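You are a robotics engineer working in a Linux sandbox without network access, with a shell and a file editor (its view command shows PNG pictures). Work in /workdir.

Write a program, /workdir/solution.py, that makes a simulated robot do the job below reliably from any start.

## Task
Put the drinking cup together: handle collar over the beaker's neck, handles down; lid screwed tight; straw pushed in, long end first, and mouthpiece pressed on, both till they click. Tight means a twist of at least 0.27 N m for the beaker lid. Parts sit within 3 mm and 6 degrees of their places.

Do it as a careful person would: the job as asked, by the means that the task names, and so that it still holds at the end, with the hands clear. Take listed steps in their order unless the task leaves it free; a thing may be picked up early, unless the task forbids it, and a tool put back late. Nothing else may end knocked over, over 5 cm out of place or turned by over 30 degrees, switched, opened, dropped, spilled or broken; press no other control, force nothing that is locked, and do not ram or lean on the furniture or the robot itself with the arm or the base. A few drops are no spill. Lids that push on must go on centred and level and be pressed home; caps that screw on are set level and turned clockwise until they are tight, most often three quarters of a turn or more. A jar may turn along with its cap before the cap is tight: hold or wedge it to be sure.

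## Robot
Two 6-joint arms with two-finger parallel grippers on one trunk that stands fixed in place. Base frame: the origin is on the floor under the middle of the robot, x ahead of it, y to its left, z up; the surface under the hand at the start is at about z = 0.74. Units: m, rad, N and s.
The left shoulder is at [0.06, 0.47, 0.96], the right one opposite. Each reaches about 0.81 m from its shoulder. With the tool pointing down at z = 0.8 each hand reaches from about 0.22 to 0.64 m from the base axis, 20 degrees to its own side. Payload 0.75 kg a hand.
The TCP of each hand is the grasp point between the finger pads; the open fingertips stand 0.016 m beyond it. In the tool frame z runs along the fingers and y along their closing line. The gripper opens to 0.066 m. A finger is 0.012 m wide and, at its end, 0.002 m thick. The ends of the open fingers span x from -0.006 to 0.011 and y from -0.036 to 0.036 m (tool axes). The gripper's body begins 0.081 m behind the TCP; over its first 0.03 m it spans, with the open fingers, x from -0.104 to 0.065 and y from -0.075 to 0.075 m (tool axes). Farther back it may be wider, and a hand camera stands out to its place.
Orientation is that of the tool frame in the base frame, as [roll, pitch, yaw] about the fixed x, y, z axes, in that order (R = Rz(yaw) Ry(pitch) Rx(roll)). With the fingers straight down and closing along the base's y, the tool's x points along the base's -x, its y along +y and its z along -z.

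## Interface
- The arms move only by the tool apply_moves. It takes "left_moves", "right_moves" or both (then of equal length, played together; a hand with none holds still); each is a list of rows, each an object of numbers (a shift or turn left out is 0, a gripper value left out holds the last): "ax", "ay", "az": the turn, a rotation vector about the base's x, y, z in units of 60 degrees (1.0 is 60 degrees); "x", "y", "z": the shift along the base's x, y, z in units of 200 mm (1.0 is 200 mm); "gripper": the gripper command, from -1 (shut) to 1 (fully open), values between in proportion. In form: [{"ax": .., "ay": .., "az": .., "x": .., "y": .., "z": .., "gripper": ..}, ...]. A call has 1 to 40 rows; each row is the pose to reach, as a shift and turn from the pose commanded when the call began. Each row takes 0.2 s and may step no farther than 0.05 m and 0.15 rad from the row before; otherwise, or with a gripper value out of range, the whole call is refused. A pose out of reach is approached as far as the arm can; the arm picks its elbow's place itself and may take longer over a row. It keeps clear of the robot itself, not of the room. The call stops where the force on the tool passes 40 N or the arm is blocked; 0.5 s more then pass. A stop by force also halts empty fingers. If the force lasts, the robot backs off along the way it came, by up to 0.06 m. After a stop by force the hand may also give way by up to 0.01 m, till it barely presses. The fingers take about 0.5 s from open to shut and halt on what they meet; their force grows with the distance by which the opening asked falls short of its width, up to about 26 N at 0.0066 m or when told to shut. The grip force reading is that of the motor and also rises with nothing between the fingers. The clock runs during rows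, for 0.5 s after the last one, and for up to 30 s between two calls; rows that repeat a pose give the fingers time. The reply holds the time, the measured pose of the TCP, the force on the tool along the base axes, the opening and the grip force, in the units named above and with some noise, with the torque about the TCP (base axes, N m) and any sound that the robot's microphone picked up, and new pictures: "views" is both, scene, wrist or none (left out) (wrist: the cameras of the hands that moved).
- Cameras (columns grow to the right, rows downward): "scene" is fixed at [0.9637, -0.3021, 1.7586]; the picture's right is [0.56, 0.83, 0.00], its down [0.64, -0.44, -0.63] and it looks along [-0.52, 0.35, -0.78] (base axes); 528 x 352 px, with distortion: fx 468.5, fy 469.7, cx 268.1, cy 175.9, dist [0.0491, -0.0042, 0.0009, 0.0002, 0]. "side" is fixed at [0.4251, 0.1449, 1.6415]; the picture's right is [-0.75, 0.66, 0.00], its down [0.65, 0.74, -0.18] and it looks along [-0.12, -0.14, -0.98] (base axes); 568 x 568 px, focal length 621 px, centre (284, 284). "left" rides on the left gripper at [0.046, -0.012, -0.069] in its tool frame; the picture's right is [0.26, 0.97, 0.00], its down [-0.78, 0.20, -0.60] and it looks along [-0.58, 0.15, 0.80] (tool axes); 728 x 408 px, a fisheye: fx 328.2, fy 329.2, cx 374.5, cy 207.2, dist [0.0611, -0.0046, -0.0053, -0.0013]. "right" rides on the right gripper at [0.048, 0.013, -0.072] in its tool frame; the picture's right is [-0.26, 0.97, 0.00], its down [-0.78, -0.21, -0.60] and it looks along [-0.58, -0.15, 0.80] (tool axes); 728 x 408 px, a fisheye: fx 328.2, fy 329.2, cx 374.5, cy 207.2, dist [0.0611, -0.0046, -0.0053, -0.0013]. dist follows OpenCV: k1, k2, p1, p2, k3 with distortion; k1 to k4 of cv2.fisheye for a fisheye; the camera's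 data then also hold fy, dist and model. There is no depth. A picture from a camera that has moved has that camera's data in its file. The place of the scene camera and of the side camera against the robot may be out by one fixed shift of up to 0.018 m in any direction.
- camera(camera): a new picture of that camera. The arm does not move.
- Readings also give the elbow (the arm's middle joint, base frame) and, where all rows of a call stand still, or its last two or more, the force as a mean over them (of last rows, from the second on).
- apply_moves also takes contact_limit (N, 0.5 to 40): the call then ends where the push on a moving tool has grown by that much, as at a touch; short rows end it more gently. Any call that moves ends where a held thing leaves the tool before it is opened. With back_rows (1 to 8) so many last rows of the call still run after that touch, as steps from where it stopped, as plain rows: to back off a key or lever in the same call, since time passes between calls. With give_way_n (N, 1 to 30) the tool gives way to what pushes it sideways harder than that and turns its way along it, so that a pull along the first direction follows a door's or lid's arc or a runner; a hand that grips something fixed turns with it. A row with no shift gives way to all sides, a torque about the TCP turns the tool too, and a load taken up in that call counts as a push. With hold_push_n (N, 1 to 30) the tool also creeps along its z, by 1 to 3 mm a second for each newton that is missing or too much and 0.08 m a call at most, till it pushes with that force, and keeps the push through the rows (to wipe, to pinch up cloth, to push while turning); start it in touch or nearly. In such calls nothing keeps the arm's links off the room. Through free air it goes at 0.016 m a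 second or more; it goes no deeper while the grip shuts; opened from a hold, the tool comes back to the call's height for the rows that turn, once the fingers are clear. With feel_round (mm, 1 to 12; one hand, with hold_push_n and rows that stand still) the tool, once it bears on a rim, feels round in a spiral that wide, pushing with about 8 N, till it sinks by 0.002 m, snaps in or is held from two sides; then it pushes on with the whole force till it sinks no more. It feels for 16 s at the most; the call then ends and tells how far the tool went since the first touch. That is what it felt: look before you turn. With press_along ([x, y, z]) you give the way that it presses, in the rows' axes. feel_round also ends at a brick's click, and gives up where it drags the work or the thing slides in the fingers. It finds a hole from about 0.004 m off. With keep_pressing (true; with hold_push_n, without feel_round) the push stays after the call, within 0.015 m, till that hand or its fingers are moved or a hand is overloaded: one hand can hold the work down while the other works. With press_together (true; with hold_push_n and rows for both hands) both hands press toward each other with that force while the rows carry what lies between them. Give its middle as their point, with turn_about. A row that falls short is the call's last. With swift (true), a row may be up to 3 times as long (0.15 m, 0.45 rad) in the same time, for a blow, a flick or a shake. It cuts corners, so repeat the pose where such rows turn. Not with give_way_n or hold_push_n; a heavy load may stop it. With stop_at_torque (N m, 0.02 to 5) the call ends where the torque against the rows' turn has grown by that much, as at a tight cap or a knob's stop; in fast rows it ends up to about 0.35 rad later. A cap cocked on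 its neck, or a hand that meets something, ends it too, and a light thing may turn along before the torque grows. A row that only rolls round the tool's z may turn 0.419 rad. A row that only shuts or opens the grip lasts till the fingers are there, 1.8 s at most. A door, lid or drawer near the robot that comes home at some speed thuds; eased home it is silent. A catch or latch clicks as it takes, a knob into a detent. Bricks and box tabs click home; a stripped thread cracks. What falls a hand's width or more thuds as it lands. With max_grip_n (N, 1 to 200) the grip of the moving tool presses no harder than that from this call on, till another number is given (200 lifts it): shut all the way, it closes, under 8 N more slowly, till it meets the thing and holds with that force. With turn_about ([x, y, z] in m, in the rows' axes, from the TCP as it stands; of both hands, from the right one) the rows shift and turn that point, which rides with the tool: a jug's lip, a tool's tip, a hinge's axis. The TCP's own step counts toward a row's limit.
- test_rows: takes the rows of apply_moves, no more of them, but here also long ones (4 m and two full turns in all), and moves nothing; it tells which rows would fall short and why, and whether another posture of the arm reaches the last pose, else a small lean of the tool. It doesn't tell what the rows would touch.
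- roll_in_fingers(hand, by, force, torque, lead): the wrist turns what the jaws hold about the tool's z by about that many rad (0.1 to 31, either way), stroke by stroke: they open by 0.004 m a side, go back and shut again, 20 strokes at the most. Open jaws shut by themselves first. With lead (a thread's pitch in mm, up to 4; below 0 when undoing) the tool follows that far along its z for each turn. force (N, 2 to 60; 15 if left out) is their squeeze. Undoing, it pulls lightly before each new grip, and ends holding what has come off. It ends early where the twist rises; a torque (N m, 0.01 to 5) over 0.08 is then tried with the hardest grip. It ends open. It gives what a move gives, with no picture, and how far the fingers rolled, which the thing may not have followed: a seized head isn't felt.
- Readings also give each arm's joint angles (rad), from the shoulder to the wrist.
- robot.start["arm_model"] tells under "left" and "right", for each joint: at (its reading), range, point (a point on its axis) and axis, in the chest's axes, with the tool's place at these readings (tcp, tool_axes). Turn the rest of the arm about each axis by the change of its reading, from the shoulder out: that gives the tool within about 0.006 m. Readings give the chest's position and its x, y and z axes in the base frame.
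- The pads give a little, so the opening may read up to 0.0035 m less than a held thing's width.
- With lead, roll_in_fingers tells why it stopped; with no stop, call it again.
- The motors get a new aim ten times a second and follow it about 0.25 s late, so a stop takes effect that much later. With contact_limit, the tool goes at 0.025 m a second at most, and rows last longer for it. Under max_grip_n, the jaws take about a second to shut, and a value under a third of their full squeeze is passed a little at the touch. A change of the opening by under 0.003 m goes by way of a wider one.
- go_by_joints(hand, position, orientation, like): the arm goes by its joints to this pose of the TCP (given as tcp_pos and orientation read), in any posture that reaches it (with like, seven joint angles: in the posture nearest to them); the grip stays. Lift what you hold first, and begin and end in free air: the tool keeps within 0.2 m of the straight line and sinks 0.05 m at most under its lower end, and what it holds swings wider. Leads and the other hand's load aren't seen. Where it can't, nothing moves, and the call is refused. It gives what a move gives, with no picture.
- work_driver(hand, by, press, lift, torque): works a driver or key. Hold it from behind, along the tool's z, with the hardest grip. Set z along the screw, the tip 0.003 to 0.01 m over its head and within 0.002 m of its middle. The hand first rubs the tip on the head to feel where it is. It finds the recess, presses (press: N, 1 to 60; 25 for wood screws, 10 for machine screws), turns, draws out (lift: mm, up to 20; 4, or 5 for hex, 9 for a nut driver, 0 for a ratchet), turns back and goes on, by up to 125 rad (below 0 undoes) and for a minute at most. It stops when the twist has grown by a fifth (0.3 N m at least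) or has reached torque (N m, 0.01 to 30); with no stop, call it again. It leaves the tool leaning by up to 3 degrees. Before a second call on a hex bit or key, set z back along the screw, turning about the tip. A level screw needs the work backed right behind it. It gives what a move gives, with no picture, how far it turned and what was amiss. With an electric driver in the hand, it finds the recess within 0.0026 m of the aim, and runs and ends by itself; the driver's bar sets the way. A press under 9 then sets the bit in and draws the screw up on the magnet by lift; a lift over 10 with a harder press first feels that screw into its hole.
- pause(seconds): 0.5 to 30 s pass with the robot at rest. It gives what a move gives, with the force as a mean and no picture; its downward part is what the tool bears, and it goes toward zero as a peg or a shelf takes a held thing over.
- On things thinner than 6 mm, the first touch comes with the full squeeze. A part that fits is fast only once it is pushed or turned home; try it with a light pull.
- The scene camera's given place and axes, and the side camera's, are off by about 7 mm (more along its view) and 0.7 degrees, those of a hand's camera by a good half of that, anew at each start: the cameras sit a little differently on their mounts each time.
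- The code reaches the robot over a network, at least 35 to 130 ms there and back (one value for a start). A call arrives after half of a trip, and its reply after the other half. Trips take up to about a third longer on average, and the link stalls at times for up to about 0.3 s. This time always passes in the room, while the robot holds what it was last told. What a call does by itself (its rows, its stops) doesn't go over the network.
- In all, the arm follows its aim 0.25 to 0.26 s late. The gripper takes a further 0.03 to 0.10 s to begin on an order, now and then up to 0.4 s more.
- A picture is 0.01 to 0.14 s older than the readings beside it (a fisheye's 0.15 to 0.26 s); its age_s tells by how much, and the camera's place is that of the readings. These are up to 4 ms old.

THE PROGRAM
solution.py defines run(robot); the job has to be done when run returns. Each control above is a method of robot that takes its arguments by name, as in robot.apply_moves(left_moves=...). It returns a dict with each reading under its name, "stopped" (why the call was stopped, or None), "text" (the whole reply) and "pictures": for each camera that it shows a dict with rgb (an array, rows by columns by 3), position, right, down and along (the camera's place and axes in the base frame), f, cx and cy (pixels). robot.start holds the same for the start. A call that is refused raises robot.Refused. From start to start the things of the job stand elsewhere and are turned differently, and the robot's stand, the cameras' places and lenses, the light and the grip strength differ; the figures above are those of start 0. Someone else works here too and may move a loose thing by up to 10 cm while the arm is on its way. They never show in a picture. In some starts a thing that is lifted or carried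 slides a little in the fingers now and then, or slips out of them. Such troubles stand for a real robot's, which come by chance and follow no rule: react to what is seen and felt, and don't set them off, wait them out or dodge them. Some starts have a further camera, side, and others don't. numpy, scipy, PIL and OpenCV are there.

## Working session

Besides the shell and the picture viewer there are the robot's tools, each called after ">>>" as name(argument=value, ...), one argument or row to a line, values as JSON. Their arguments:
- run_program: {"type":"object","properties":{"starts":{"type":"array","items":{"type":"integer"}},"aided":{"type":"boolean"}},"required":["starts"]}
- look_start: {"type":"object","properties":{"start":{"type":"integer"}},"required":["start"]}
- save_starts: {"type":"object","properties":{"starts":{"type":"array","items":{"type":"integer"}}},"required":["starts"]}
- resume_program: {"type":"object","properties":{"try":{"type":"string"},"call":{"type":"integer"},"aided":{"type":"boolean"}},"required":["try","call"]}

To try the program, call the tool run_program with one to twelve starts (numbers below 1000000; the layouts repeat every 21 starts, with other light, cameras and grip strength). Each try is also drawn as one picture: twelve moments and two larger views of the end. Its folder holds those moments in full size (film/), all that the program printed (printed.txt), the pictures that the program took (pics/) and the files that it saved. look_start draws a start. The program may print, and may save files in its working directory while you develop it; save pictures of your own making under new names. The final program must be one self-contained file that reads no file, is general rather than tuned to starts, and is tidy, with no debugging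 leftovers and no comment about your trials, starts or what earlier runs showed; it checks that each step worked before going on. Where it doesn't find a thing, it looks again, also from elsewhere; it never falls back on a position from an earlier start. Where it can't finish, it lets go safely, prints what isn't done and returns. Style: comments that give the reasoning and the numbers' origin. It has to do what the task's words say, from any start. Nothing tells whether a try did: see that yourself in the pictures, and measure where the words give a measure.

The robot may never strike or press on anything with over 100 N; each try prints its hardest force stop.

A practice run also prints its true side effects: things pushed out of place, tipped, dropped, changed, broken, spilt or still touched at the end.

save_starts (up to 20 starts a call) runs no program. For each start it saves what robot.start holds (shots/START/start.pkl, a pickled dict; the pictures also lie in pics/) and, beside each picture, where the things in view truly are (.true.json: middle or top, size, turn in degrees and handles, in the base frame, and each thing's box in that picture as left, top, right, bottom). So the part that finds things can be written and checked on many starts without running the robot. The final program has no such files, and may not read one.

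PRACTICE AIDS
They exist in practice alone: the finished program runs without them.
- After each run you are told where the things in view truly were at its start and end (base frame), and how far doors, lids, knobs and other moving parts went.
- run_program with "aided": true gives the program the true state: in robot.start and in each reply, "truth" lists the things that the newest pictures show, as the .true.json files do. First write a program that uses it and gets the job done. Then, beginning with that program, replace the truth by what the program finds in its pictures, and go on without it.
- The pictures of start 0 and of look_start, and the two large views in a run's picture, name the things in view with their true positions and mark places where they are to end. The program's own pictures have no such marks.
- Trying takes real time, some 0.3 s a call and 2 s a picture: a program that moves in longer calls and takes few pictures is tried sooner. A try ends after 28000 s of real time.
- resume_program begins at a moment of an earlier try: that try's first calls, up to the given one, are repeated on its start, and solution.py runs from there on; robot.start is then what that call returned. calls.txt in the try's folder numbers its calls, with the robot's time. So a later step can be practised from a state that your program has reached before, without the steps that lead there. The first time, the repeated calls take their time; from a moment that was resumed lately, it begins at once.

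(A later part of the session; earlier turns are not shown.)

```bash
cd /workdir; d=$(ls -d runs/* | tail -1); head -44 $d/log.txt
```

```text
[2 1s] mount 0.796875
[4 3s] mount 0.9375
[4 3s] look l  bea 100/100[-2  4  0] col 131/133[ 0 -1  0] lid 81/82[-1  4  0]  0.9s
[4 3s] look r  bea 39/39[-3  2  0] col 37/38[-2  1  0] hol 58/58[-5  2 -4] str 50/62[-5  2  0] mou 7/9[ 12   2 -24]  0.6s
[6 7s] look l  bea 127/130[0 0 0] col 132/146[ 5 -7  0] lid 85/86[4 0 0] hol 31/42[-7 -3 -4] str 57/73[-6 -2  0] mou 0/9[ 12   2 -24]  0.5s
[8 9s] look r  bea 60/60[6 1 0] col 121/121[ 8 -2  0] hol 84/84[ 3  0 -4] str 70/80[3 0 0] mou 16/22[ 15   4 -24]  0.5s
[8 9s] [  3.3  -2.2 -12.2 -79.5  40.2 -38.1  -2.8  -4.    7.7  -1.9  -2.2  -0.7   0.2  -0.2  -0.2   1.1   0.3   0.2]
[8 9s] [-18.9   6.9   2.5  31.2  -0.4  28.   -0.3   3.4   2.4  -0.2   1.5  -2.3   0.    0.2  -0.1  -0.9   0.5   0.1]
[12 12s] look lr  bea 265/267[ 5 -1  0] col 293/297[ 7 -4  0] lid 75/76[ 6 -1  0] hol 145/147[ 1 -3 -4] str 165/177[ 2 -2 -1] mou 0/8[ 13   2 -24]  0.4s
[13 15s] 0 [-1.2 -0.5 -1.1] want [  -9.6   22.6  115.5   -0.5 -136.    -6.7] got [  -7.6   20.4  123.3    0.7 -143.5   -7.3] lag [ 3.5  2.3  5.8 -0.9 -0.5  1.4]
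[14 16s] 0 [-0.2 -0.5 -0.7] want [-2.   2.2 -7.8 -1.2  7.5  0.6] got [-0.7  4.2 -9.1 -2.1  7.1 -0.7] lag [ 2.8  6.5 13.7  1.1 -3.4  0.1]
[15 16s] 0 [-0.8  0.5 -0.6] want [-1.3 -2.   1.3  0.9  0.4  1.3] got [-0.4 -0.3  0.1  0.1  5.8  5. ] lag [ 2.3 38.5 -3.2 -2.8  2.   1.7]
[16 17s] 0 [-0.9  0.3 -1.5] want [-0.8 -1.7  1.2  0.8 -5.4 -3.7] got [-0.3  0.3  2.7  2.1 -4.  -1.1] lag [ 2.  38.8 -0.5 -1.5  8.4  4.6]
[17 18s] 0 [ 0.8 -0.4  0. ] want [-0.5 -2.  -1.5 -1.3 -1.4 -2.6] got [-0.3 -1.9 -1.8 -3.4 -5.2 -0. ] lag [ 2.2 36.9 14.7 -0.1  3.2  4.6]
[18 18s] look l  bea 207/207[ 5 -1  0] col 218/222[ 7 -4  0] lid 49/49[ 6 -1  0] hol 83/85[ 1 -3 -4] str 96/108[ 2 -2 -1] mou 0/8[ 13   2 -24]  0.2s
[19 19s] 1 [ 0.3  0.7 -0.3] want [-0.2  4.4 -5.9  4.1  4.  -3.9] got [-0.4  3.  -2.4  1.1  1.4 -0.6] lag [ 2.   3.2 18.5 -5.  -5.5  5.3]
[20 20s] 1 [ 0.8  0.5 -1.3] want [ 0.2  1.3 -3.5  3.   2.5 -3.3] got [-1.2  4.5 -4.8  2.1  2.3 -1.5] lag [ 0.6  7.7 13.7 -2.9 -3.3  3.8]
[21 21s] 1 [-0.6  2.2 -1.1] want [ 1.4 -3.2  1.3  0.9  0.3 -1.8] got [ 0.6  0.7 -1.8 -1.7 13.4 -2. ] lag [-2.3 40.7 -5.1 -4.6  9.9  1.8]
[22 22s] 1 [ 0.1  0.4 -1.8] want [  0.8  -3.9   3.1   2.6 -13.1   0.2] got [ -0.2  -3.7   8.8   3.8 -19.4   1.4] lag [-3.3 37.   3.6 -0.8  0.7  3.1]
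[23 23s] 1 [ 0.3 -0.3  2. ] want [ 1.  -0.2 -5.6 -1.2  6.3 -1.2] got [ 0.9 -1.9 -9.6 -1.2  9.6 -1. ] lag [-1.6 35.4 11.1  1.9  0.3  2.2]
[24 23s] look l  bea 209/209[ 5 -1  0] col 216/219[ 7 -4  0] lid 47/48[ 6 -1  0] hol 87/90[ 1 -3 -4] str 95/109[ 2 -2 -1] mou 0/8[ 13   2 -24]  0.2s
[25 24s] 2 [-0.   0.1 -2.7] want [-10.4  -0.5  18.8   0.1 -15.8 -10.6] got [-10.2   0.3  26.6  -0.3 -26.  -12.3] lag [ 1.6 36.2  5.8  1.5 -3.2  0.3]
[26 25s] 2 [1.  0.1 2.2] want [-0.1 -0.8 -7.8  0.4 10.2  1.7] got [ -0.7  -0.1 -16.6  -2.4  18.5   4.3] lag [ 1.  36.8  6.2 -1.3  5.3  0.7]
[27 26s] 2 [-0.1 -0.1 -0.5] want [ 0.6 -0.6  8.8  2.8 -8.3 -2.7] got [ -0.   -2.8  14.3   5.3 -14.7  -0.4] lag [ 0.5 34.7  3.5  0.4  0.7  4.3]
[28 26s] 2 [0.1 0.3 0.1] want [ 0.6  2.1 -5.5 -2.4  6.3 -2.3] got [ 0.2  1.8 -5.2 -3.   7.  -5.5] lag [ 0.2  4.2 15.2  1.5 -2.3 -1.2]
[29 27s] 2 [ 0.4  0.7 -0.7] want [ 0.3  0.3 -0.2  0.5 -0.7  3.2] got [-0.2  0.3  2.1 -2.  -2.3  0.1] lag [-0.3  4.1 17.5 -1.  -4.  -5.1]
[30 27s] look l  bea 214/214[ 4 -1  0] col 224/227[ 7 -4  0] lid 46/48[ 6 -1  0] hol 82/83[ 1 -2 -4] str 95/110[ 2 -2  0] mou 0/8[ 13   2 -24]  0.2s
[31 28s] 3 [-1.6  0.4 -2.1] want [17.1 -6.5  3.4  2.5  3.1 19.4] got [18.4 -2.3  3.   4.1  8.9 16.2] lag [-0.2 40.8 -2.4 -0.5  2.8 -5.1]
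[32 29s] 3 [-0.1  0.5 -2.2] want [-1.3 -4.2  0.4 -1.5 -5.8  3.1] got [ -1.5  -2.9   5.5  -2.3 -10.8   3.1] lag [ 1.3 38.   2.7  1.3  2.  -2. ]
[33 30s] 3 [ 1.  -0.6  2. ] want [ 0.2 -1.3 -5.1  0.7  5.  -0. ] got [-0.1 -3.  -8.7 -0.4  4.7  0.3] lag [ 0.9 34.9 11.4  0.1 -3.3 -1.7]
[34 31s] 3 [-1.2  1.7 -2.9] want [ 0.4  1.7  3.6  1.2  0.3 -0.3] got [ 1.   4.2  9.1 -1.3  2.7  1.5] lag [ 1.6  7.   3.5 -4.5 -1.   0.2]
[35 32s] 3 [ 1.5 -1.2  1. ] want [-0.7 -2.5 -5.5  2.5 -2.3 -1.9] got [ -1.   -0.1 -13.3   1.3  -2.7  -1.5] lag [ 1.2 39.1  7.3 -3.2  6.7  2.3]
[36 32s] look l  bea 206/206[ 5 -1  0] col 210/214[ 7 -4  0] lid 51/52[ 6 -1  0] hol 82/84[ 1 -3 -4] str 98/109[ 2 -2  0] mou 0/7[ 13   2 -24]  0.2s
[37 33s] 4 [ 0.7  0.6 -2.3] want [  3.1 -11.2  36.3   1.1 -20.    1.9] got [  1.4  -5.9  34.5   0.8 -19.7  -0.3] lag [-3.2 41.8 -3.7 -2.3  7.3 -4.2]
[38 34s] 4 [ 0.6  0.7 -2.3] want [ 1.7 -5.3  1.7  0.3 -0.3  2.2] got [ 0.  -0.7  1.3 -0.  -0.7  2. ] lag [-3.1 41.1 -2.5 -2.6  6.8 -2.2]
[39 35s] 4 [ 0.5  0.7 -2.1] want [ 1.6 -4.6  0.5  0.3  0.4  0.2] got [ 0.1 -0.5  0.1 -0.   0.3  0.2] lag [-3.  40.6 -2.8 -2.9  6.7 -2.3]
[40 36s] 4 [-0.3  1.  -2.4] want [ 1.5 -4.2  0.3  0.3  0.1  0.1] got [ 0.8 -2.7  6.   0.1 -3.3  0.5] lag [-2.2 37.9  2.9 -3.1  3.2 -1.9]
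[41 36s] 4 [ 0.3 -0.2  1.7] want [ 0.7 -1.4 -5.7  0.3  3.5 -0.4] got [  0.2   0.7 -15.3   0.7  13.6  -0.9] lag [-2.7 38.7  5.3 -2.7  7.2 -2.3]
[42 36s] look l  bea 207/207[ 4 -1  0] col 210/212[ 7 -4  0] lid 64/64[ 6 -1  0] hol 82/84[ 1 -3 -4] str 95/109[ 1 -2  0] mou 0/6[ 13   2 -24]  0.2s
[43 38s] 5 [ 0.4  0.3 -0.6] want [ -5.3  10.6 -25.3  -0.7  10.9  -5.9] got [ -6.3  12.8 -27.   -0.3  12.6  -3.2] lag [ 0.5  6.6 13.2 -2.2 -1.3  4.7]
[44 38s] 5 [-0.1  0.  -1.8] want [ 1.  -2.1  1.8 -0.4 -1.7 -2.7] got [ 1.1  0.1  4.   0.1 -4.9 -2.4] lag [-1.5 38.9  0.2 -1.7  3.8  2.3]
[45 39s] 5 [ 0.1 -0.7  2.1] want [-0.  -2.2 -2.2 -0.5  3.2 -0.3] got [  0.6  -1.4 -10.6  -0.3  11.    1.5] lag [-0.9 37.5  6.6 -1.5  4.8  4.2]
[46 40s] 5 [-0.4 -0.1 -0.8] want [-0.6 -0.8  8.4 -0.2 -7.8 -1.9] got [ -0.   -0.8  11.3   0.2 -10.5  -0.9] lag [-0.3 37.5  0.9 -1.1  4.3  3. ]
[47 41s] 5 [ 0.6 -1.3  4.1] want [-0.6  0.  -2.9 -0.4  2.7 -1. ] got [  0.1  -0.9 -15.   -0.4  11.9   0.1] lag [ 0.4 36.6  2.9 -1.   6.2  3.1]
```

```bash
cd /workdir && ls . src dev runs && cat dev/mk.sh && wc -l src/* dev/* && cat src/10_geom.py src/20_shapes.py
```

```text
.:
dev
pics
runs
shots
solution.py
src
start0

dev:
20_shapes_old.py
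30_vision_old.py
base0.py
cal.py
cal2.py
err.py
fing0.py
fing1.py
hooks.py
lay.py
lst.py
mk.sh
mont.py
t1.py
t2.py

runs:
003_start0
004_start0
005_start0
005_start12
005_start15
005_start21
005_start25
006_start0

src:
10_geom.py
20_shapes.py
30_vision.py
35_fingers.py
40_arm.py
50_world.py
#!/bin/bash
# usage: mk.sh [extra files]  -> dev build with hooks
cd /workdir; cat src/*.py "$@" dev/hooks.py > solution.py
   89 src/10_geom.py
   78 src/20_shapes.py
  363 src/30_vision.py
   67 src/35_fingers.py
  206 src/40_arm.py
  168 src/50_world.py
   43 dev/20_shapes_old.py
  270 dev/30_vision_old.py
   64 dev/base0.py
   51 dev/cal.py
   58 dev/cal2.py
   24 dev/err.py
   30 dev/fing0.py
   75 dev/fing1.py
   62 dev/hooks.py
   26 dev/lay.py
   19 dev/lst.py
    3 dev/mk.sh
   15 dev/mont.py
   14 dev/t1.py
   12 dev/t2.py
 1737 total
import copy
import itertools

import cv2
import numpy as np
from scipy.linalg import block_diag
from scipy.spatial.transform import Rotation

MM = 0.001
DEG = np.pi / 180
EX, EY, EZ = np.eye(3)
TABLE = 0.74  # Height of the table, from the robot's description.


# ---------------------------------------------------------------------------------------------
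# Rigid motions. A pose is a 4 x 4 matrix.
# ---------------------------------------------------------------------------------------------

def norm(v):
    return np.linalg.norm(v, axis=-1)


def unit(v):
    return v / (norm(v)[..., None] + 1e-12)


def wrap(angle):
    return (angle + np.pi) % (2 * np.pi) - np.pi


def bearing(v):
    return np.arctan2(v[1], v[0])


def angle_between(a, b):
    return np.arccos(np.clip(unit(a) @ unit(b), -1, 1))


def turn(vector):
    return cv2.Rodrigues(np.asarray(vector, float))[0]


def turn_vector(rotation):
    return Rotation.from_matrix(rotation).as_rotvec()


def turn_onto(a, b):
    """The smallest turn that takes direction a to direction b."""
    return turn(unit(np.cross(a, b)) * angle_between(a, b))


def make_pose(position=(0, 0, 0), rotation=None):
    pose = np.eye(4)
    pose[:3, 3] = position
    if rotation is not None:
        pose[:3, :3] = rotation
    return pose


def inverse(pose):
    return make_pose(-pose[:3, :3].T @ pose[:3, 3], pose[:3, :3].T)


def carry(pose, points):
    return np.asarray(points) @ pose[:3, :3].T + pose[:3, 3]


def shifted(pose, by):
    return make_pose(pose[:3, 3] + by, pose[:3, :3])


def turned(pose, rotation, about=None):
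    about = pose[:3, 3] if about is None else about
    return make_pose(about + rotation @ (pose[:3, 3] - about), rotation @ pose[:3, :3])


def difference(a, b):
    """Shift and turn (six numbers) that take pose a to pose b."""
    return np.r_[b[:3, 3] - a[:3, 3], turn_vector(b[:3, :3] @ a[:3, :3].T)]


def moved(pose, step):
    return make_pose(pose[:3, 3] + step[:3], turn(step[3:]) @ pose[:3, :3])


def lean(pose):
    return angle_between(pose[:3, 2], EZ)


# ---------------------------------------------------------------------------------------------
# Shapes. Each is a list of convex pieces, with its origin in the middle of its underside.
# The sizes (mm) were measured by fitting these outlines to close pictures of the parts.
# ---------------------------------------------------------------------------------------------

PIECE = 18  # Longest piece, mm: the fisheye bends longer edges by more than a pixel.


def sweep(first, last):
    """The convex pieces between two like polygons."""
    count = int(np.ceil(norm((last - first).mean(0)) / PIECE))
    cuts = [first + (last - first) * t for t in np.linspace(0, 1, count + 1)]
    return [np.vstack(pair) * MM for pair in zip(cuts, cuts[1:])]


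def lathe(profile):
    """A round body from its (radius, height) profile."""
    sides = 48 if max(r for r, _ in profile) > 10 else 20
    a = np.arange(sides) * 2 * np.pi / sides
    rings = [np.c_[r * np.cos(a), r * np.sin(a), np.full(sides, z)] for r, z in profile]
    return [piece for pair in zip(rings, rings[1:]) for piece in sweep(*pair)]


def rounded(u0, u1, v0, v1, corner):
    """A rectangle with its corners cut off."""
    return np.array([(u + su * du, v + sv * dv) for u, su in ((u0, 1), (u1, -1))
                     for v, sv in ((v0, 1), (v1, -1)) for du, dv in ((corner, 0), (0, corner))])


def bar(section, axis, start, end):
    section = np.asarray(section, float)
    return sweep(np.insert(section, axis, start, axis=1), np.insert(section, axis, end, axis=1))


def collar_shape():
    """A ring with two L-shaped handles along x. It stands on the handles' ends."""
    wall = np.insert(rounded(27.15, 34.3, 49.4, 61.5, 0.5), 1, 0, axis=1)
    cuts = [wall @ turn(a * EZ) for a in np.linspace(0, 2 * np.pi, 37)]
    handle = (bar(rounded(-11, 11, 51.7, 60.3, 1.7), 0, 32, 64.5)
              + bar(rounded(56.1, 66.2, -11, 11, 1.7), 2, 0.8, 58.6))
    return ([piece for pair in zip(cuts, cuts[1:]) for piece in sweep(*pair)]
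            + handle + [piece * [-1, 1, 1] for piece in handle])


SHAPES = {
    # The beaker's grey foot hardly differs from the table, so only the white body is fitted.
    "beaker": lathe([(29, 8.5), (29, 68.3), (32, 68.3), (32, 71.9), (26.5, 71.9), (26.5, 98.4)]),
    "collar": collar_shape(),
    "lid": lathe([(30.9, 0.8), (30.9, 16.4), (29.2, 18.3), (8.5, 18.3), (8.5, 26.4)]),
    "holder": bar(rounded(-30.1, 30.1, 1.2, 23.5, 0.5), 0, -38, 38),
    "straw": lathe([(4.03, 0), (4.03, 92.4), (7.05, 92.4), (7.05, 105.8), (4.05, 105.8), (4.05, 131.7)]),
    "mouthpiece": lathe([(7.4, 0), (7.45, 14.9), (5.1, 21.1), (5.5, 27), (4.1, 29)]),
}
POINTS = {name: np.unique(np.vstack(shape).round(5), axis=0) for name, shape in SHAPES.items()}
POINTS["beaker"] = np.vstack([POINTS["beaker"]] + lathe([(37, 0), (37, 6)]))
HEIGHT = {name: points[:, 2].max() for name, points in POINTS.items()}

# The ways in which each thing can rest on the table, as a turn (degrees) about its x.
RESTS = {"beaker": (0,), "collar": (0, 65, 180), "lid": (0,), "holder": (0,),
         "straw": (88,), "mouthpiece": (0, 90)}
# Where the straw (in a hole) and the mouthpiece (over a peg) stand in the holder.
IN_HOLDER = {"straw": np.array([-22, 0, 2]) * MM, "mouthpiece": np.array([22, 0, 24]) * MM}
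# Height of each part's underside over the beaker's in the finished cup.
SEAT = {"collar": 22.5 * MM, "lid": 84 * MM, "straw": 18 * MM, "mouthpiece": 140 * MM}


def resting(name, place, yaw=0.0, tip=0):
    """The pose of a thing on the table with its middle over `place`."""
    rotation = turn(yaw * EZ) @ turn(tip * DEG * EX)
    middle = rotation[:, 2] * HEIGHT[name] / 2
    lowest = (POINTS[name] @ rotation[2]).min() if tip else 0
    return make_pose([place[0] - middle[0], place[1] - middle[1], TABLE - lowest], rotation)


def middle_of(name, pose):
    return carry(pose, EZ * HEIGHT[name] / 2)
```

```bash
cd /workdir && cat src/30_vision.py src/35_fingers.py
```

```text
# ---------------------------------------------------------------------------------------------
# Pictures
# ---------------------------------------------------------------------------------------------

# Hue (degrees) and least saturation of each thing, with room for colour cast and overexposure.
# The holder's wood lies between orange and yellow in hue, but is much paler than either.
COLOURS = {"lid": (205, 235, 0.28), "collar": (160, 195, 0.3), "straw": (38, 64, 0.56),
           "mouthpiece": (12, 37, 0.66), "holder": (18, 62, 0.16), "ball": (285, 340, 0.2)}


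class Picture:
    """A picture with its lens. The camera sits at `mount` on the Guess `carrier`."""

    def __init__(self, data, carrier, mount, grey, blinds=()):
        self.carrier, self.mount, self.grey = carrier, mount, grey
        self.focal = np.array([data["f"], data.get("fy", data["f"])])
        self.centre = np.array([data["cx"], data["cy"]])
        self.fisheye = data.get("model") == "fisheye"
        radial = list(data.get("dist", [0, 0]))[:4 if self.fisheye else 2]
        self.bend = np.array(radial[::-1] + [1.0])
        self.rgb = data["rgb"].astype(np.float32)
        self.size = np.array(self.rgb.shape[1::-1])
        self.hsv = cv2.cvtColor(self.rgb / 255, cv2.COLOR_RGB2HSV)
        self.strengths = {}
        self.blinds = self.draw(blinds, inverse(mount))

    def camera(self):
        return self.carrier.world() @ self.mount

    def seen_from(self, pose):
        return inverse(self.camera()) @ pose

    def project(self, points):
        """Pixels of points that are given in the camera's axes."""
        off = np.hypot(points[..., 0], points[..., 1]) + 1e-12
        depth = points[..., 2]
        t = np.minimum(np.arctan2(off, depth) if self.fisheye else off / np.maximum(depth, 1e-3), 1.5)
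        return points[..., :2] * (t * np.polyval(self.bend, t * t) / off)[..., None] * self.focal + self.centre

    def pixel(self, points):
        return self.project(carry(inverse(self.camera()), points))

    def ray(self, pixel):
        """The direction, in the base frame, in which a pixel looks."""
        flat = (np.asarray(pixel) - self.centre) / self.focal
        t = bent = norm(flat)
        for _ in range(8):
            t = bent / np.polyval(self.bend, t * t)
        t = t if self.fisheye else np.arctan(t)
        return self.camera()[:3, :3] @ np.r_[unit(flat) * np.sin(t), np.cos(t)]

    def point_at_height(self, pixel, height):
        eye, ray = self.camera()[:3, 3], self.ray(pixel)
        return eye + ray * (height - eye[2]) / min(ray[2], -1e-3)

    def within(self, pixels, margin=0):
        return ((pixels >= margin) & (pixels <= self.size - 1 - margin)).all(-1)

    def strength(self, name):
        """How strongly each pixel shows the thing's colour, in grey levels; 0 where it doesn't."""
        if name not in self.strengths:
            if name == "beaker":
                even = self.rgb * (self.grey.mean() / self.grey).astype(np.float32)
                low, high = even.min(2), even.max(2)
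                # The table and the beaker's grey foot stay under about 100 grey levels.
                value = np.maximum(low - 85, 0) * (high - low < 0.2 * high)
            else:
                first, last, least = COLOURS[name]
                hue, saturation, bright = cv2.split(self.hsv)
                value = 255 * saturation * bright * ((hue > first) & (hue < last) & (saturation > least))
            self.strengths[name] = value.astype(np.float32)
        return self.strengths[name]

    def mask(self, name):
        return self.strength(name) > 20

    def draw(self, shape, pose):
        """Rough distance image of a shape (pose in the camera's axes); infinite beside it."""
        image = np.full(self.rgb.shape[:2], np.inf, np.float32)
        pieces = [carry(pose, piece) for piece in shape]
        for distance, piece in sorted(((norm(p.mean(0)), p) for p in pieces), key=lambda item: -item[0]):
            if piece[:, 2].max() > 0:
                hull = cv2.convexHull(np.rint(self.project(piece) * 16).astype(np.int32))
                cv2.fillConvexPoly(image, hull, float(distance), shift=4)
        return image

    def outline(self, shape, pose, spacing=3.0):
        """Points of a shape (in its own axes) on its outline, and the outward normals there."""
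        points, flats, normals, sides, starts = [], [], [], [], [0]
        for piece in shape:
            flat = self.project(carry(pose, piece))
            loop = cv2.convexHull(flat.astype(np.float32), returnPoints=False)[:, 0]
            loop = np.r_[loop, loop[0]]
            steps = np.diff(flat[loop], axis=0)
            outward = unit(steps[:, ::-1] * [1, -1])
            run = np.r_[0, np.cumsum(norm(steps))]
            at = np.arange(spacing / 2, run[-1], spacing)
            side = np.searchsorted(run, at) - 1
            share = ((at - run[side]) / (run[side + 1] - run[side]))[:, None]
            points.append(piece[loop[side]] * (1 - share) + piece[loop[side + 1]] * share)
            flats.append(flat[loop[side]] + steps[side] * share)
            normals.append(outward[side])
            sides.append(np.c_[outward, -(outward * flat[loop[:-1]]).sum(1)])
            starts.append(starts[-1] + len(steps))
        points, flats, normals, sides = map(np.vstack, (points, flats, normals, sides))
        keep = np.flatnonzero(self.within(flats, 4))
        for beyond in (0.05, 3.0):  # No other piece may cover the point or lie just outside it.
            probe = np.c_[flats[keep] + normals[keep] * beyond, np.ones(len(keep))]
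            keep = keep[(np.maximum.reduceat(probe @ sides.T, starts[:-1], axis=1) > 0).all(1)]
        return points[keep], normals[keep]

    def edges(self, name, pixels, normals, reach):
        """How far along each normal the thing's colour ends, whether such an end was found, and
        where none can be told because a like colour goes on outside."""
        steps = np.arange(-reach - 3, reach + 3.1, 0.5)
        where = pixels[:, None] + normals[:, None] * steps[:, None]
        rgb, strength = sample(self.rgb, where), sample(self.strength(name), where)
        slope = norm(rgb[:, 7:-5] - rgb[:, 5:-7]) + 0.5 * norm(rgb[:, 8:-4] - rgb[:, 4:-8])
        inside, outside = strength[:, 2:-10], strength[:, 11:-1]
        is_end = (inside > 20) & (outside < 0.35 * inside)
        offsets, found = peaks(slope, is_end & (slope > 12), steps[6:-6])
        # Only white has its like in the background: walls and windows.
        return offsets, found, ~found & (strength[:, -1] > 20) & (name == "beaker")


def sample(image, pixels, how=cv2.INTER_LINEAR):
    return cv2.remap(image, pixels.astype(np.float32), None, how, borderMode=cv2.BORDER_REPLICATE)


def peaks(values, allowed, steps):
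    """Per row, the place of the best allowed local maximum (near ones preferred), if there is one."""
    before, middle, after = values[:, :-2], values[:, 1:-1], values[:, 2:]
    score = (middle * (middle >= before) * (middle > after) * allowed[:, 1:-1]
             * np.exp(-(steps[1:-1] / steps[-1]) ** 2))
    at = np.arange(len(values)), score.argmax(1)
    bend = np.minimum(before[at] + after[at] - 2 * middle[at], -1e-9)
    between = np.clip((before[at] - after[at]) / (2 * bend), -0.5, 0.5)
    return steps[at[1] + 1] + between * (steps[1] - steps[0]), score[at] > 0


# ---------------------------------------------------------------------------------------------
# Fitting outlines to pictures
# ---------------------------------------------------------------------------------------------

def spread(shift, tilt, axes=np.eye(3), lever=np.zeros(3)):
    """The ways in which a pose may be off, as columns of one standard deviation each.

    Shifts and turns go along `axes`; the turns are about the point at `lever` from the origin."""
    shifts, turns = axes * np.broadcast_to(shift, 3), axes * np.broadcast_to(tilt, 3)
    return np.block([[shifts, np.cross(lever, turns.T).T], [np.zeros((3, 3)), turns]])


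class Unknowns:
    """Numbers that a fit has to find, each scaled so that its prior is a standard normal.

    The groups (slices) in `jumpy` have long tails: mostly small, but now and then large."""

    def __init__(self, count, jumpy=()):
        self.values, self.covariance, self.jumpy = np.zeros(count), np.eye(count), jumpy

    def stiffness(self):
        stiffness = np.ones(len(self.values))
        for group in self.jumpy:
            stiffness[group] = 1 / (1 + self.values[group] @ self.values[group] / 6)
        return stiffness


class Guess:
    """An uncertain pose in the frame of the Guess `parent` (None: the base frame).

    `ways` tells how the unknowns shift and turn it."""

    def __init__(self, pose, ways, unknowns, parent=None, name=None):
        self.prior, self.ways, self.unknowns, self.parent, self.name = pose, ways, unknowns, parent, name
        self.expected = 0  # Points of its outline that should be in view ...
        self.support = 0  # ... and those that lie on an edge of the right colour.

    def pose(self):
        return moved(self.prior, self.ways @ self.unknowns.values)

    def world(self):
        return self.pose() if self.parent is None else self.parent.world() @ self.pose()

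    def chain(self):
        return [self] + (self.parent.chain() if self.parent else [])

    def share(self):
        return self.support / max(self.expected, 1)

    def effect(self, points, pulls):
        """The change, per unknown, of how far riding points lie along `pulls` (base frame)."""
        axes = np.eye(3) if self.parent is None else self.parent.world()[:3, :3]
        return np.c_[pulls @ axes, np.cross(points - self.world()[:3, 3], pulls) @ axes] @ self.ways


def independent(*entries):
    """Guesses, from (pose, ways, name), whose errors have nothing to do with each other."""
    ways = block_diag(*[entry[1] for entry in entries])
    unknowns = Unknowns(ways.shape[1])
    return [Guess(pose, ways[6 * i:6 * i + 6], unknowns, name=name) for i, (pose, _, name) in enumerate(entries)]


def adjust(matches, tolerance):
    """Sets the unknowns so that model points meet their pixels along the normals.

    A match is (picture, guess, points, normals, pixels, noise). Each gets a small free offset
    as well, because blur and glare make a thing look about 0.2 pixels larger or smaller."""
    unknowns = matches[0][1].unknowns
    count = len(unknowns.values)
    state = np.r_[unknowns.values, np.zeros(len(matches))]
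    for _ in range(5):
        stiffness = np.r_[unknowns.stiffness(), np.ones(len(matches))]
        normal_matrix, gradient = np.diag(stiffness), stiffness * state
        for index, (picture, guess, points, normals, pixels, noise) in enumerate(matches, count):
            camera = picture.camera()
            world = carry(guess.world(), points)
            local = carry(inverse(camera), world)
            flat = picture.project(local)
            slopes = (picture.project(local[:, None] + 1e-6 * np.eye(3)) - flat[:, None]) / 1e-6
            pulls = (slopes * normals[:, None]).sum(2) @ camera[:3, :3].T
            rows = np.zeros((len(points), len(state)))
            rows[:, index] = 0.2
            for sign, chain in ((1, guess.chain()), (-1, picture.carrier.chain())):
                for link in chain:
                    rows[:, :count] += sign * link.effect(world, pulls)
            miss = ((flat - pixels) * normals).sum(1) + 0.2 * state[index]
            weight = 1 / (noise * (1 + (miss / tolerance) ** 2)) ** 2
            normal_matrix += rows.T @ (rows * weight[:, None])
            gradient += rows.T @ (miss * weight)
        covariance = np.linalg.inv(normal_matrix)
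        state = state - covariance @ gradient
        unknowns.values, unknowns.covariance = state[:count], covariance[:count, :count]


def covers(picture, guesses):
    """For each guess, where in the picture something nearer hides it (with a few pixels to spare)."""
    drawn = {g.name: picture.draw(SHAPES[g.name], picture.seen_from(g.world())) for g in guesses}
    wider = {name: cv2.erode(image, np.ones((7, 7))) for name, image in drawn.items()}
    blinds = cv2.erode(picture.blinds, np.ones((7, 7)))
    result = []
    for guess in guesses:
        # Distances are those of the pieces' middles, so in doubt a thing counts as hidden.
        # What stands in the holder is seen against it, though.
        hidden = blinds < wider[guess.name] + 12 * MM
        for name, image in wider.items():
            if name != guess.name:
                hidden |= image < wider[guess.name] + (0 if name == "holder" else 12 * MM)
        result.append(hidden)
    return result


def fit_edges(pictures, guesses, reaches=(9, 5, 3, 2)):
    """Draws the outlines of the guesses onto the edges, looking less far (pixels) each time."""
    for reach in reaches:
        matches = []
        for guess in guesses:
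            guess.support = guess.expected = 0
        for picture in pictures:
            for guess, hidden in zip(guesses, covers(picture, guesses)):
                pose = picture.seen_from(guess.world())
                points, normals = picture.outline(SHAPES[guess.name], pose)
                if not len(points):
                    continue
                pixels = picture.project(carry(pose, points))
                free = ~hidden[tuple(np.rint(pixels).astype(int).T[::-1])]
                offsets, found, doubt = picture.edges(guess.name, pixels, normals, reach)
                use = free & found
                guess.support += (use & (abs(offsets) < 1.3)).sum()
                guess.expected += (free & ~doubt).sum()
                if use.sum() >= 8:
                    # Neighbouring points err alike: all of them count as about 30 independent ones.
                    noise = 0.15 * reach * np.sqrt(1 + use.sum() / 30)
                    matches.append((picture, guess, points[use], normals[use],
                                    (pixels + normals * offsets[:, None])[use], noise))
        if matches:
            adjust(matches, 0.6 * reach)


def slide(picture, name, pose, hidden, reach):
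    """The shift (pixels) that best lays a silhouette on a patch of its colour, and how well (to 1)."""
    inside = np.isfinite(picture.draw(SHAPES[name], picture.seen_from(pose))).astype(np.uint8)
    area = cv2.countNonZero(inside)
    if area < 20:
        return np.zeros(2), 0.0
    around = cv2.dilate(inside, np.ones((9, 9)))
    x, y, w, h = cv2.boundingRect(around)
    box = np.s_[y:y + h, x:x + w]
    pattern = 2 * inside[box].astype(np.float32) - around[box]
    window = np.s_[y:y + h + 2 * reach, x:x + w + 2 * reach]
    coloured, unknown = (np.pad(image, reach)[window].astype(np.float32)
                         for image in (picture.mask(name), hidden & ~picture.mask(name)))
    score = cv2.matchTemplate(coloured, pattern, cv2.TM_CCORR)
    shown = area - cv2.matchTemplate(unknown, inside[box].astype(np.float32), cv2.TM_CCORR)
    far = norm(np.moveaxis(np.indices(score.shape), 0, -1) - reach) / reach
    _, best, _, at = cv2.minMaxLoc(score / (0.7 * shown + 0.3 * area) * (1 - 0.1 * far))
    return np.array(at) - reach, best


def fit_blobs(pictures, guesses, reach):
    """Brings the guesses near enough to the patches of their colours for fit_edges to take over."""
    matches = []
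    for picture in pictures:
        for guess, hidden in zip(guesses, covers(picture, guesses)):
            shift, quality = slide(picture, guess.name, guess.world(), hidden, reach)
            shown = picture.within(picture.pixel(carry(guess.world(), POINTS[guess.name])))
            if quality > 0.45 and shown.mean() > 0.4:
                middle = np.tile(POINTS[guess.name][shown].mean(0), (2, 1))
                pixels = picture.pixel(carry(guess.world(), middle)) + shift
                matches.append((picture, guess, middle, np.eye(2), pixels, 1.5))
    if matches:
        adjust(matches, 3 * reach)


def on_work_area(point):
    """The part of the table that the hands can reach, in front of the robot's base plate."""
    return 0.15 < point[0] < 0.85 and abs(point[1]) < 0.45


def patches(picture, name):
    """Places on the table where a patch of the thing's colour has about the thing's size."""
    mask = cv2.morphologyEx(picture.mask(name).astype(np.uint8), cv2.MORPH_OPEN, np.ones((2, 2)))
    _, _, stats, centres = cv2.connectedComponentsWithStats(cv2.morphologyEx(mask, cv2.MORPH_CLOSE, np.ones((5, 5))))
    places = []
    for area, centre in zip(stats[1:, cv2.CC_STAT_AREA], centres[1:]):
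        level = middle_of(name, resting(name, (0, 0), tip=RESTS[name][0]))[2]
        place = picture.point_at_height(centre, level)
        if area >= 15 and on_work_area(place):
            pose = picture.seen_from(resting(name, place, tip=RESTS[name][0]))
            ratio = area / max(np.isfinite(picture.draw(SHAPES[name], pose)).sum(), 1)
            if 0.25 < ratio < 3.5:
                places.append((abs(np.log(ratio)), place))
    return [place for _, place in sorted(places, key=lambda item: item[0])[:4]]


def search(picture, name, camera_ways):
    """The pose of a thing that rests anywhere on the table in this picture, or None."""
    picture = copy.copy(picture)
    carrier = picture.carrier.world()
    hidden = np.isfinite(picture.blinds)
    starts = []
    for place, tip in itertools.product(patches(picture, name), RESTS[name]):
        full_turn = 360 if tip % 180 else 180 if name in ("collar", "holder") else 1
        for yaw in range(0, full_turn, 12):
            pose = resting(name, place, yaw * DEG, tip)
            shift, quality = slide(picture, name, pose, hidden, 40)
            middle = middle_of(name, pose)
            middle = picture.point_at_height(picture.pixel(middle) + shift, middle[2])
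            starts.append((quality, resting(name, middle, yaw * DEG, tip)))
    fits = []
    for quality, pose in sorted(starts, key=lambda item: -item[0])[:5]:
        if quality > 0.25:
            picture.carrier, guess = independent((carrier, camera_ways, None), (pose, on_table(10 * MM, 10 * DEG), name))
            fit_edges([picture], [guess], (12, 9, 6, 4, 3, 2))
            _, quality = slide(picture, name, guess.pose(), hidden, 1)
            if guess.support >= 18 and guess.share() > 0.65 and quality > 0.5:
                fits.append((guess.share() + quality, guess.pose()))
    return max(fits, key=lambda item: item[0])[1] if fits else None


def on_table(shift, yaw):
    return spread([shift, shift, 0], [0, 0, yaw])


# ---------------------------------------------------------------------------------------------
# The fingers as the hand's own camera sees them (tool axes, mm, y counted from the pad).
# Their straight edges were measured in pictures taken at several openings.
# ---------------------------------------------------------------------------------------------

FINGER_EDGES = (((-3.1, 0.6, 13.0), (-17.8, 4.5, -30.0), 30),  # Far edge of the inner face,
                ((-0.8, 0.4, 15.3), (6.3, 0.4, 15.3), 10),  # the tip,
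                ((8.2, 2.5, 13.5), (14.9, 17.2, -20.0), 24))  # near edge of the outer face.
# Cross-sections from the tip back: z, least and most x, least and most y.
FINGER_SECTIONS = ((15.3, -2.3, 7.9, 0.4, 1.8), (-22, -15.1, 15.5, 3.6, 18.2), (-31, -18.2, 19.5, 4.4, 30),
                   (-42, -22, 19, 5.3, 34), (-66, -30, 15, 7, 40))


def finger_shape(gap):
    cuts = [np.array([(x, y + gap / MM / 2, z) for x in (x0, x1) for y in (y0, y1)])
            for z, x0, x1, y0, y1 in FINGER_SECTIONS]
    finger = [piece for pair in zip(cuts, cuts[1:]) for piece in sweep(*pair)]
    return finger + [piece * [1, -1, 1] for piece in finger]


def find_mount(pictures, given, gap):
    """The camera's true pose in the tool frame, from the fingers' edges in pictures at one opening.

    The given pose is off by several millimetres, more than the open jaws have to spare round
    the lid. Also returns the share of the edges' points that were found."""
    lines = [np.linspace(a, b, count) * MM + EY * gap / 2 for a, b, count in FINGER_EDGES]
    lines += [line * [1, -1, 1] for line in lines]
    points, along = np.vstack(lines), np.vstack([np.gradient(line, axis=0) for line in lines])
    lens = pictures[0]
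    # Dark fingers before a dark table: the logarithm evens the contrast out.
    logs = [np.log(cv2.GaussianBlur(p.rgb.mean(2), (0, 0), 0.8) + 10) for p in pictures]
    slopes = [np.dstack([cv2.Sobel(image, -1, 1, 0), cv2.Sobel(image, -1, 0, 1)]) / 8 for image in logs]

    def layout(view):
        pixels = lens.project(carry(view, points))
        return pixels, unit(lens.project(carry(view, points + along / 10)) - pixels)[:, ::-1] * [1, -1]

    def contrast(pixels, normals):
        """Evidence of an edge across each normal; no single strong edge may outweigh the rest."""
        total = 0
        for slope in slopes:
            found = sample(slope, pixels)
            across = abs((found * normals[:, None]).sum(2))
            askew = abs((found * (normals[:, ::-1] * [1, -1])[:, None]).sum(2))
            clean = np.maximum(across - askew, 0)
            total = total + clean / (clean + 0.04)
        return total / len(slopes)

    view = inverse(given)
    across = np.arange(-12, 12.1, 0.5) * MM
    shifts = np.array(list(itertools.product(across, across, np.arange(-12, 12.1, 2) * MM)))
    scores = contrast(lens.project(carry(view, points)[:, None] + shifts), layout(view)[1]).mean(0)
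    eye = copy.copy(lens)
    eye.mount = np.eye(4)
    eye.carrier, tool = independent((np.eye(4), spread(0, 0), None),
                                    (shifted(view, shifts[scores.argmax()]), spread(3 * MM, 0.3 * DEG), None))
    for reach in (5, 3, 2):
        pixels, normals = layout(tool.pose())
        steps = np.arange(-reach, reach + 0.1, 0.5)
        values = contrast(pixels[:, None] + normals[:, None] * steps[:, None], normals)
        values = cv2.GaussianBlur(values, (5, 1), 0)
        offsets, found = peaks(values, values > 0.15, steps)
        adjust([(eye, tool, points[found], normals[found], (pixels + normals * offsets[:, None])[found], 0.7)],
               0.5 * reach)
    return inverse(tool.pose()), (found & (abs(offsets) < 1)).mean()
```

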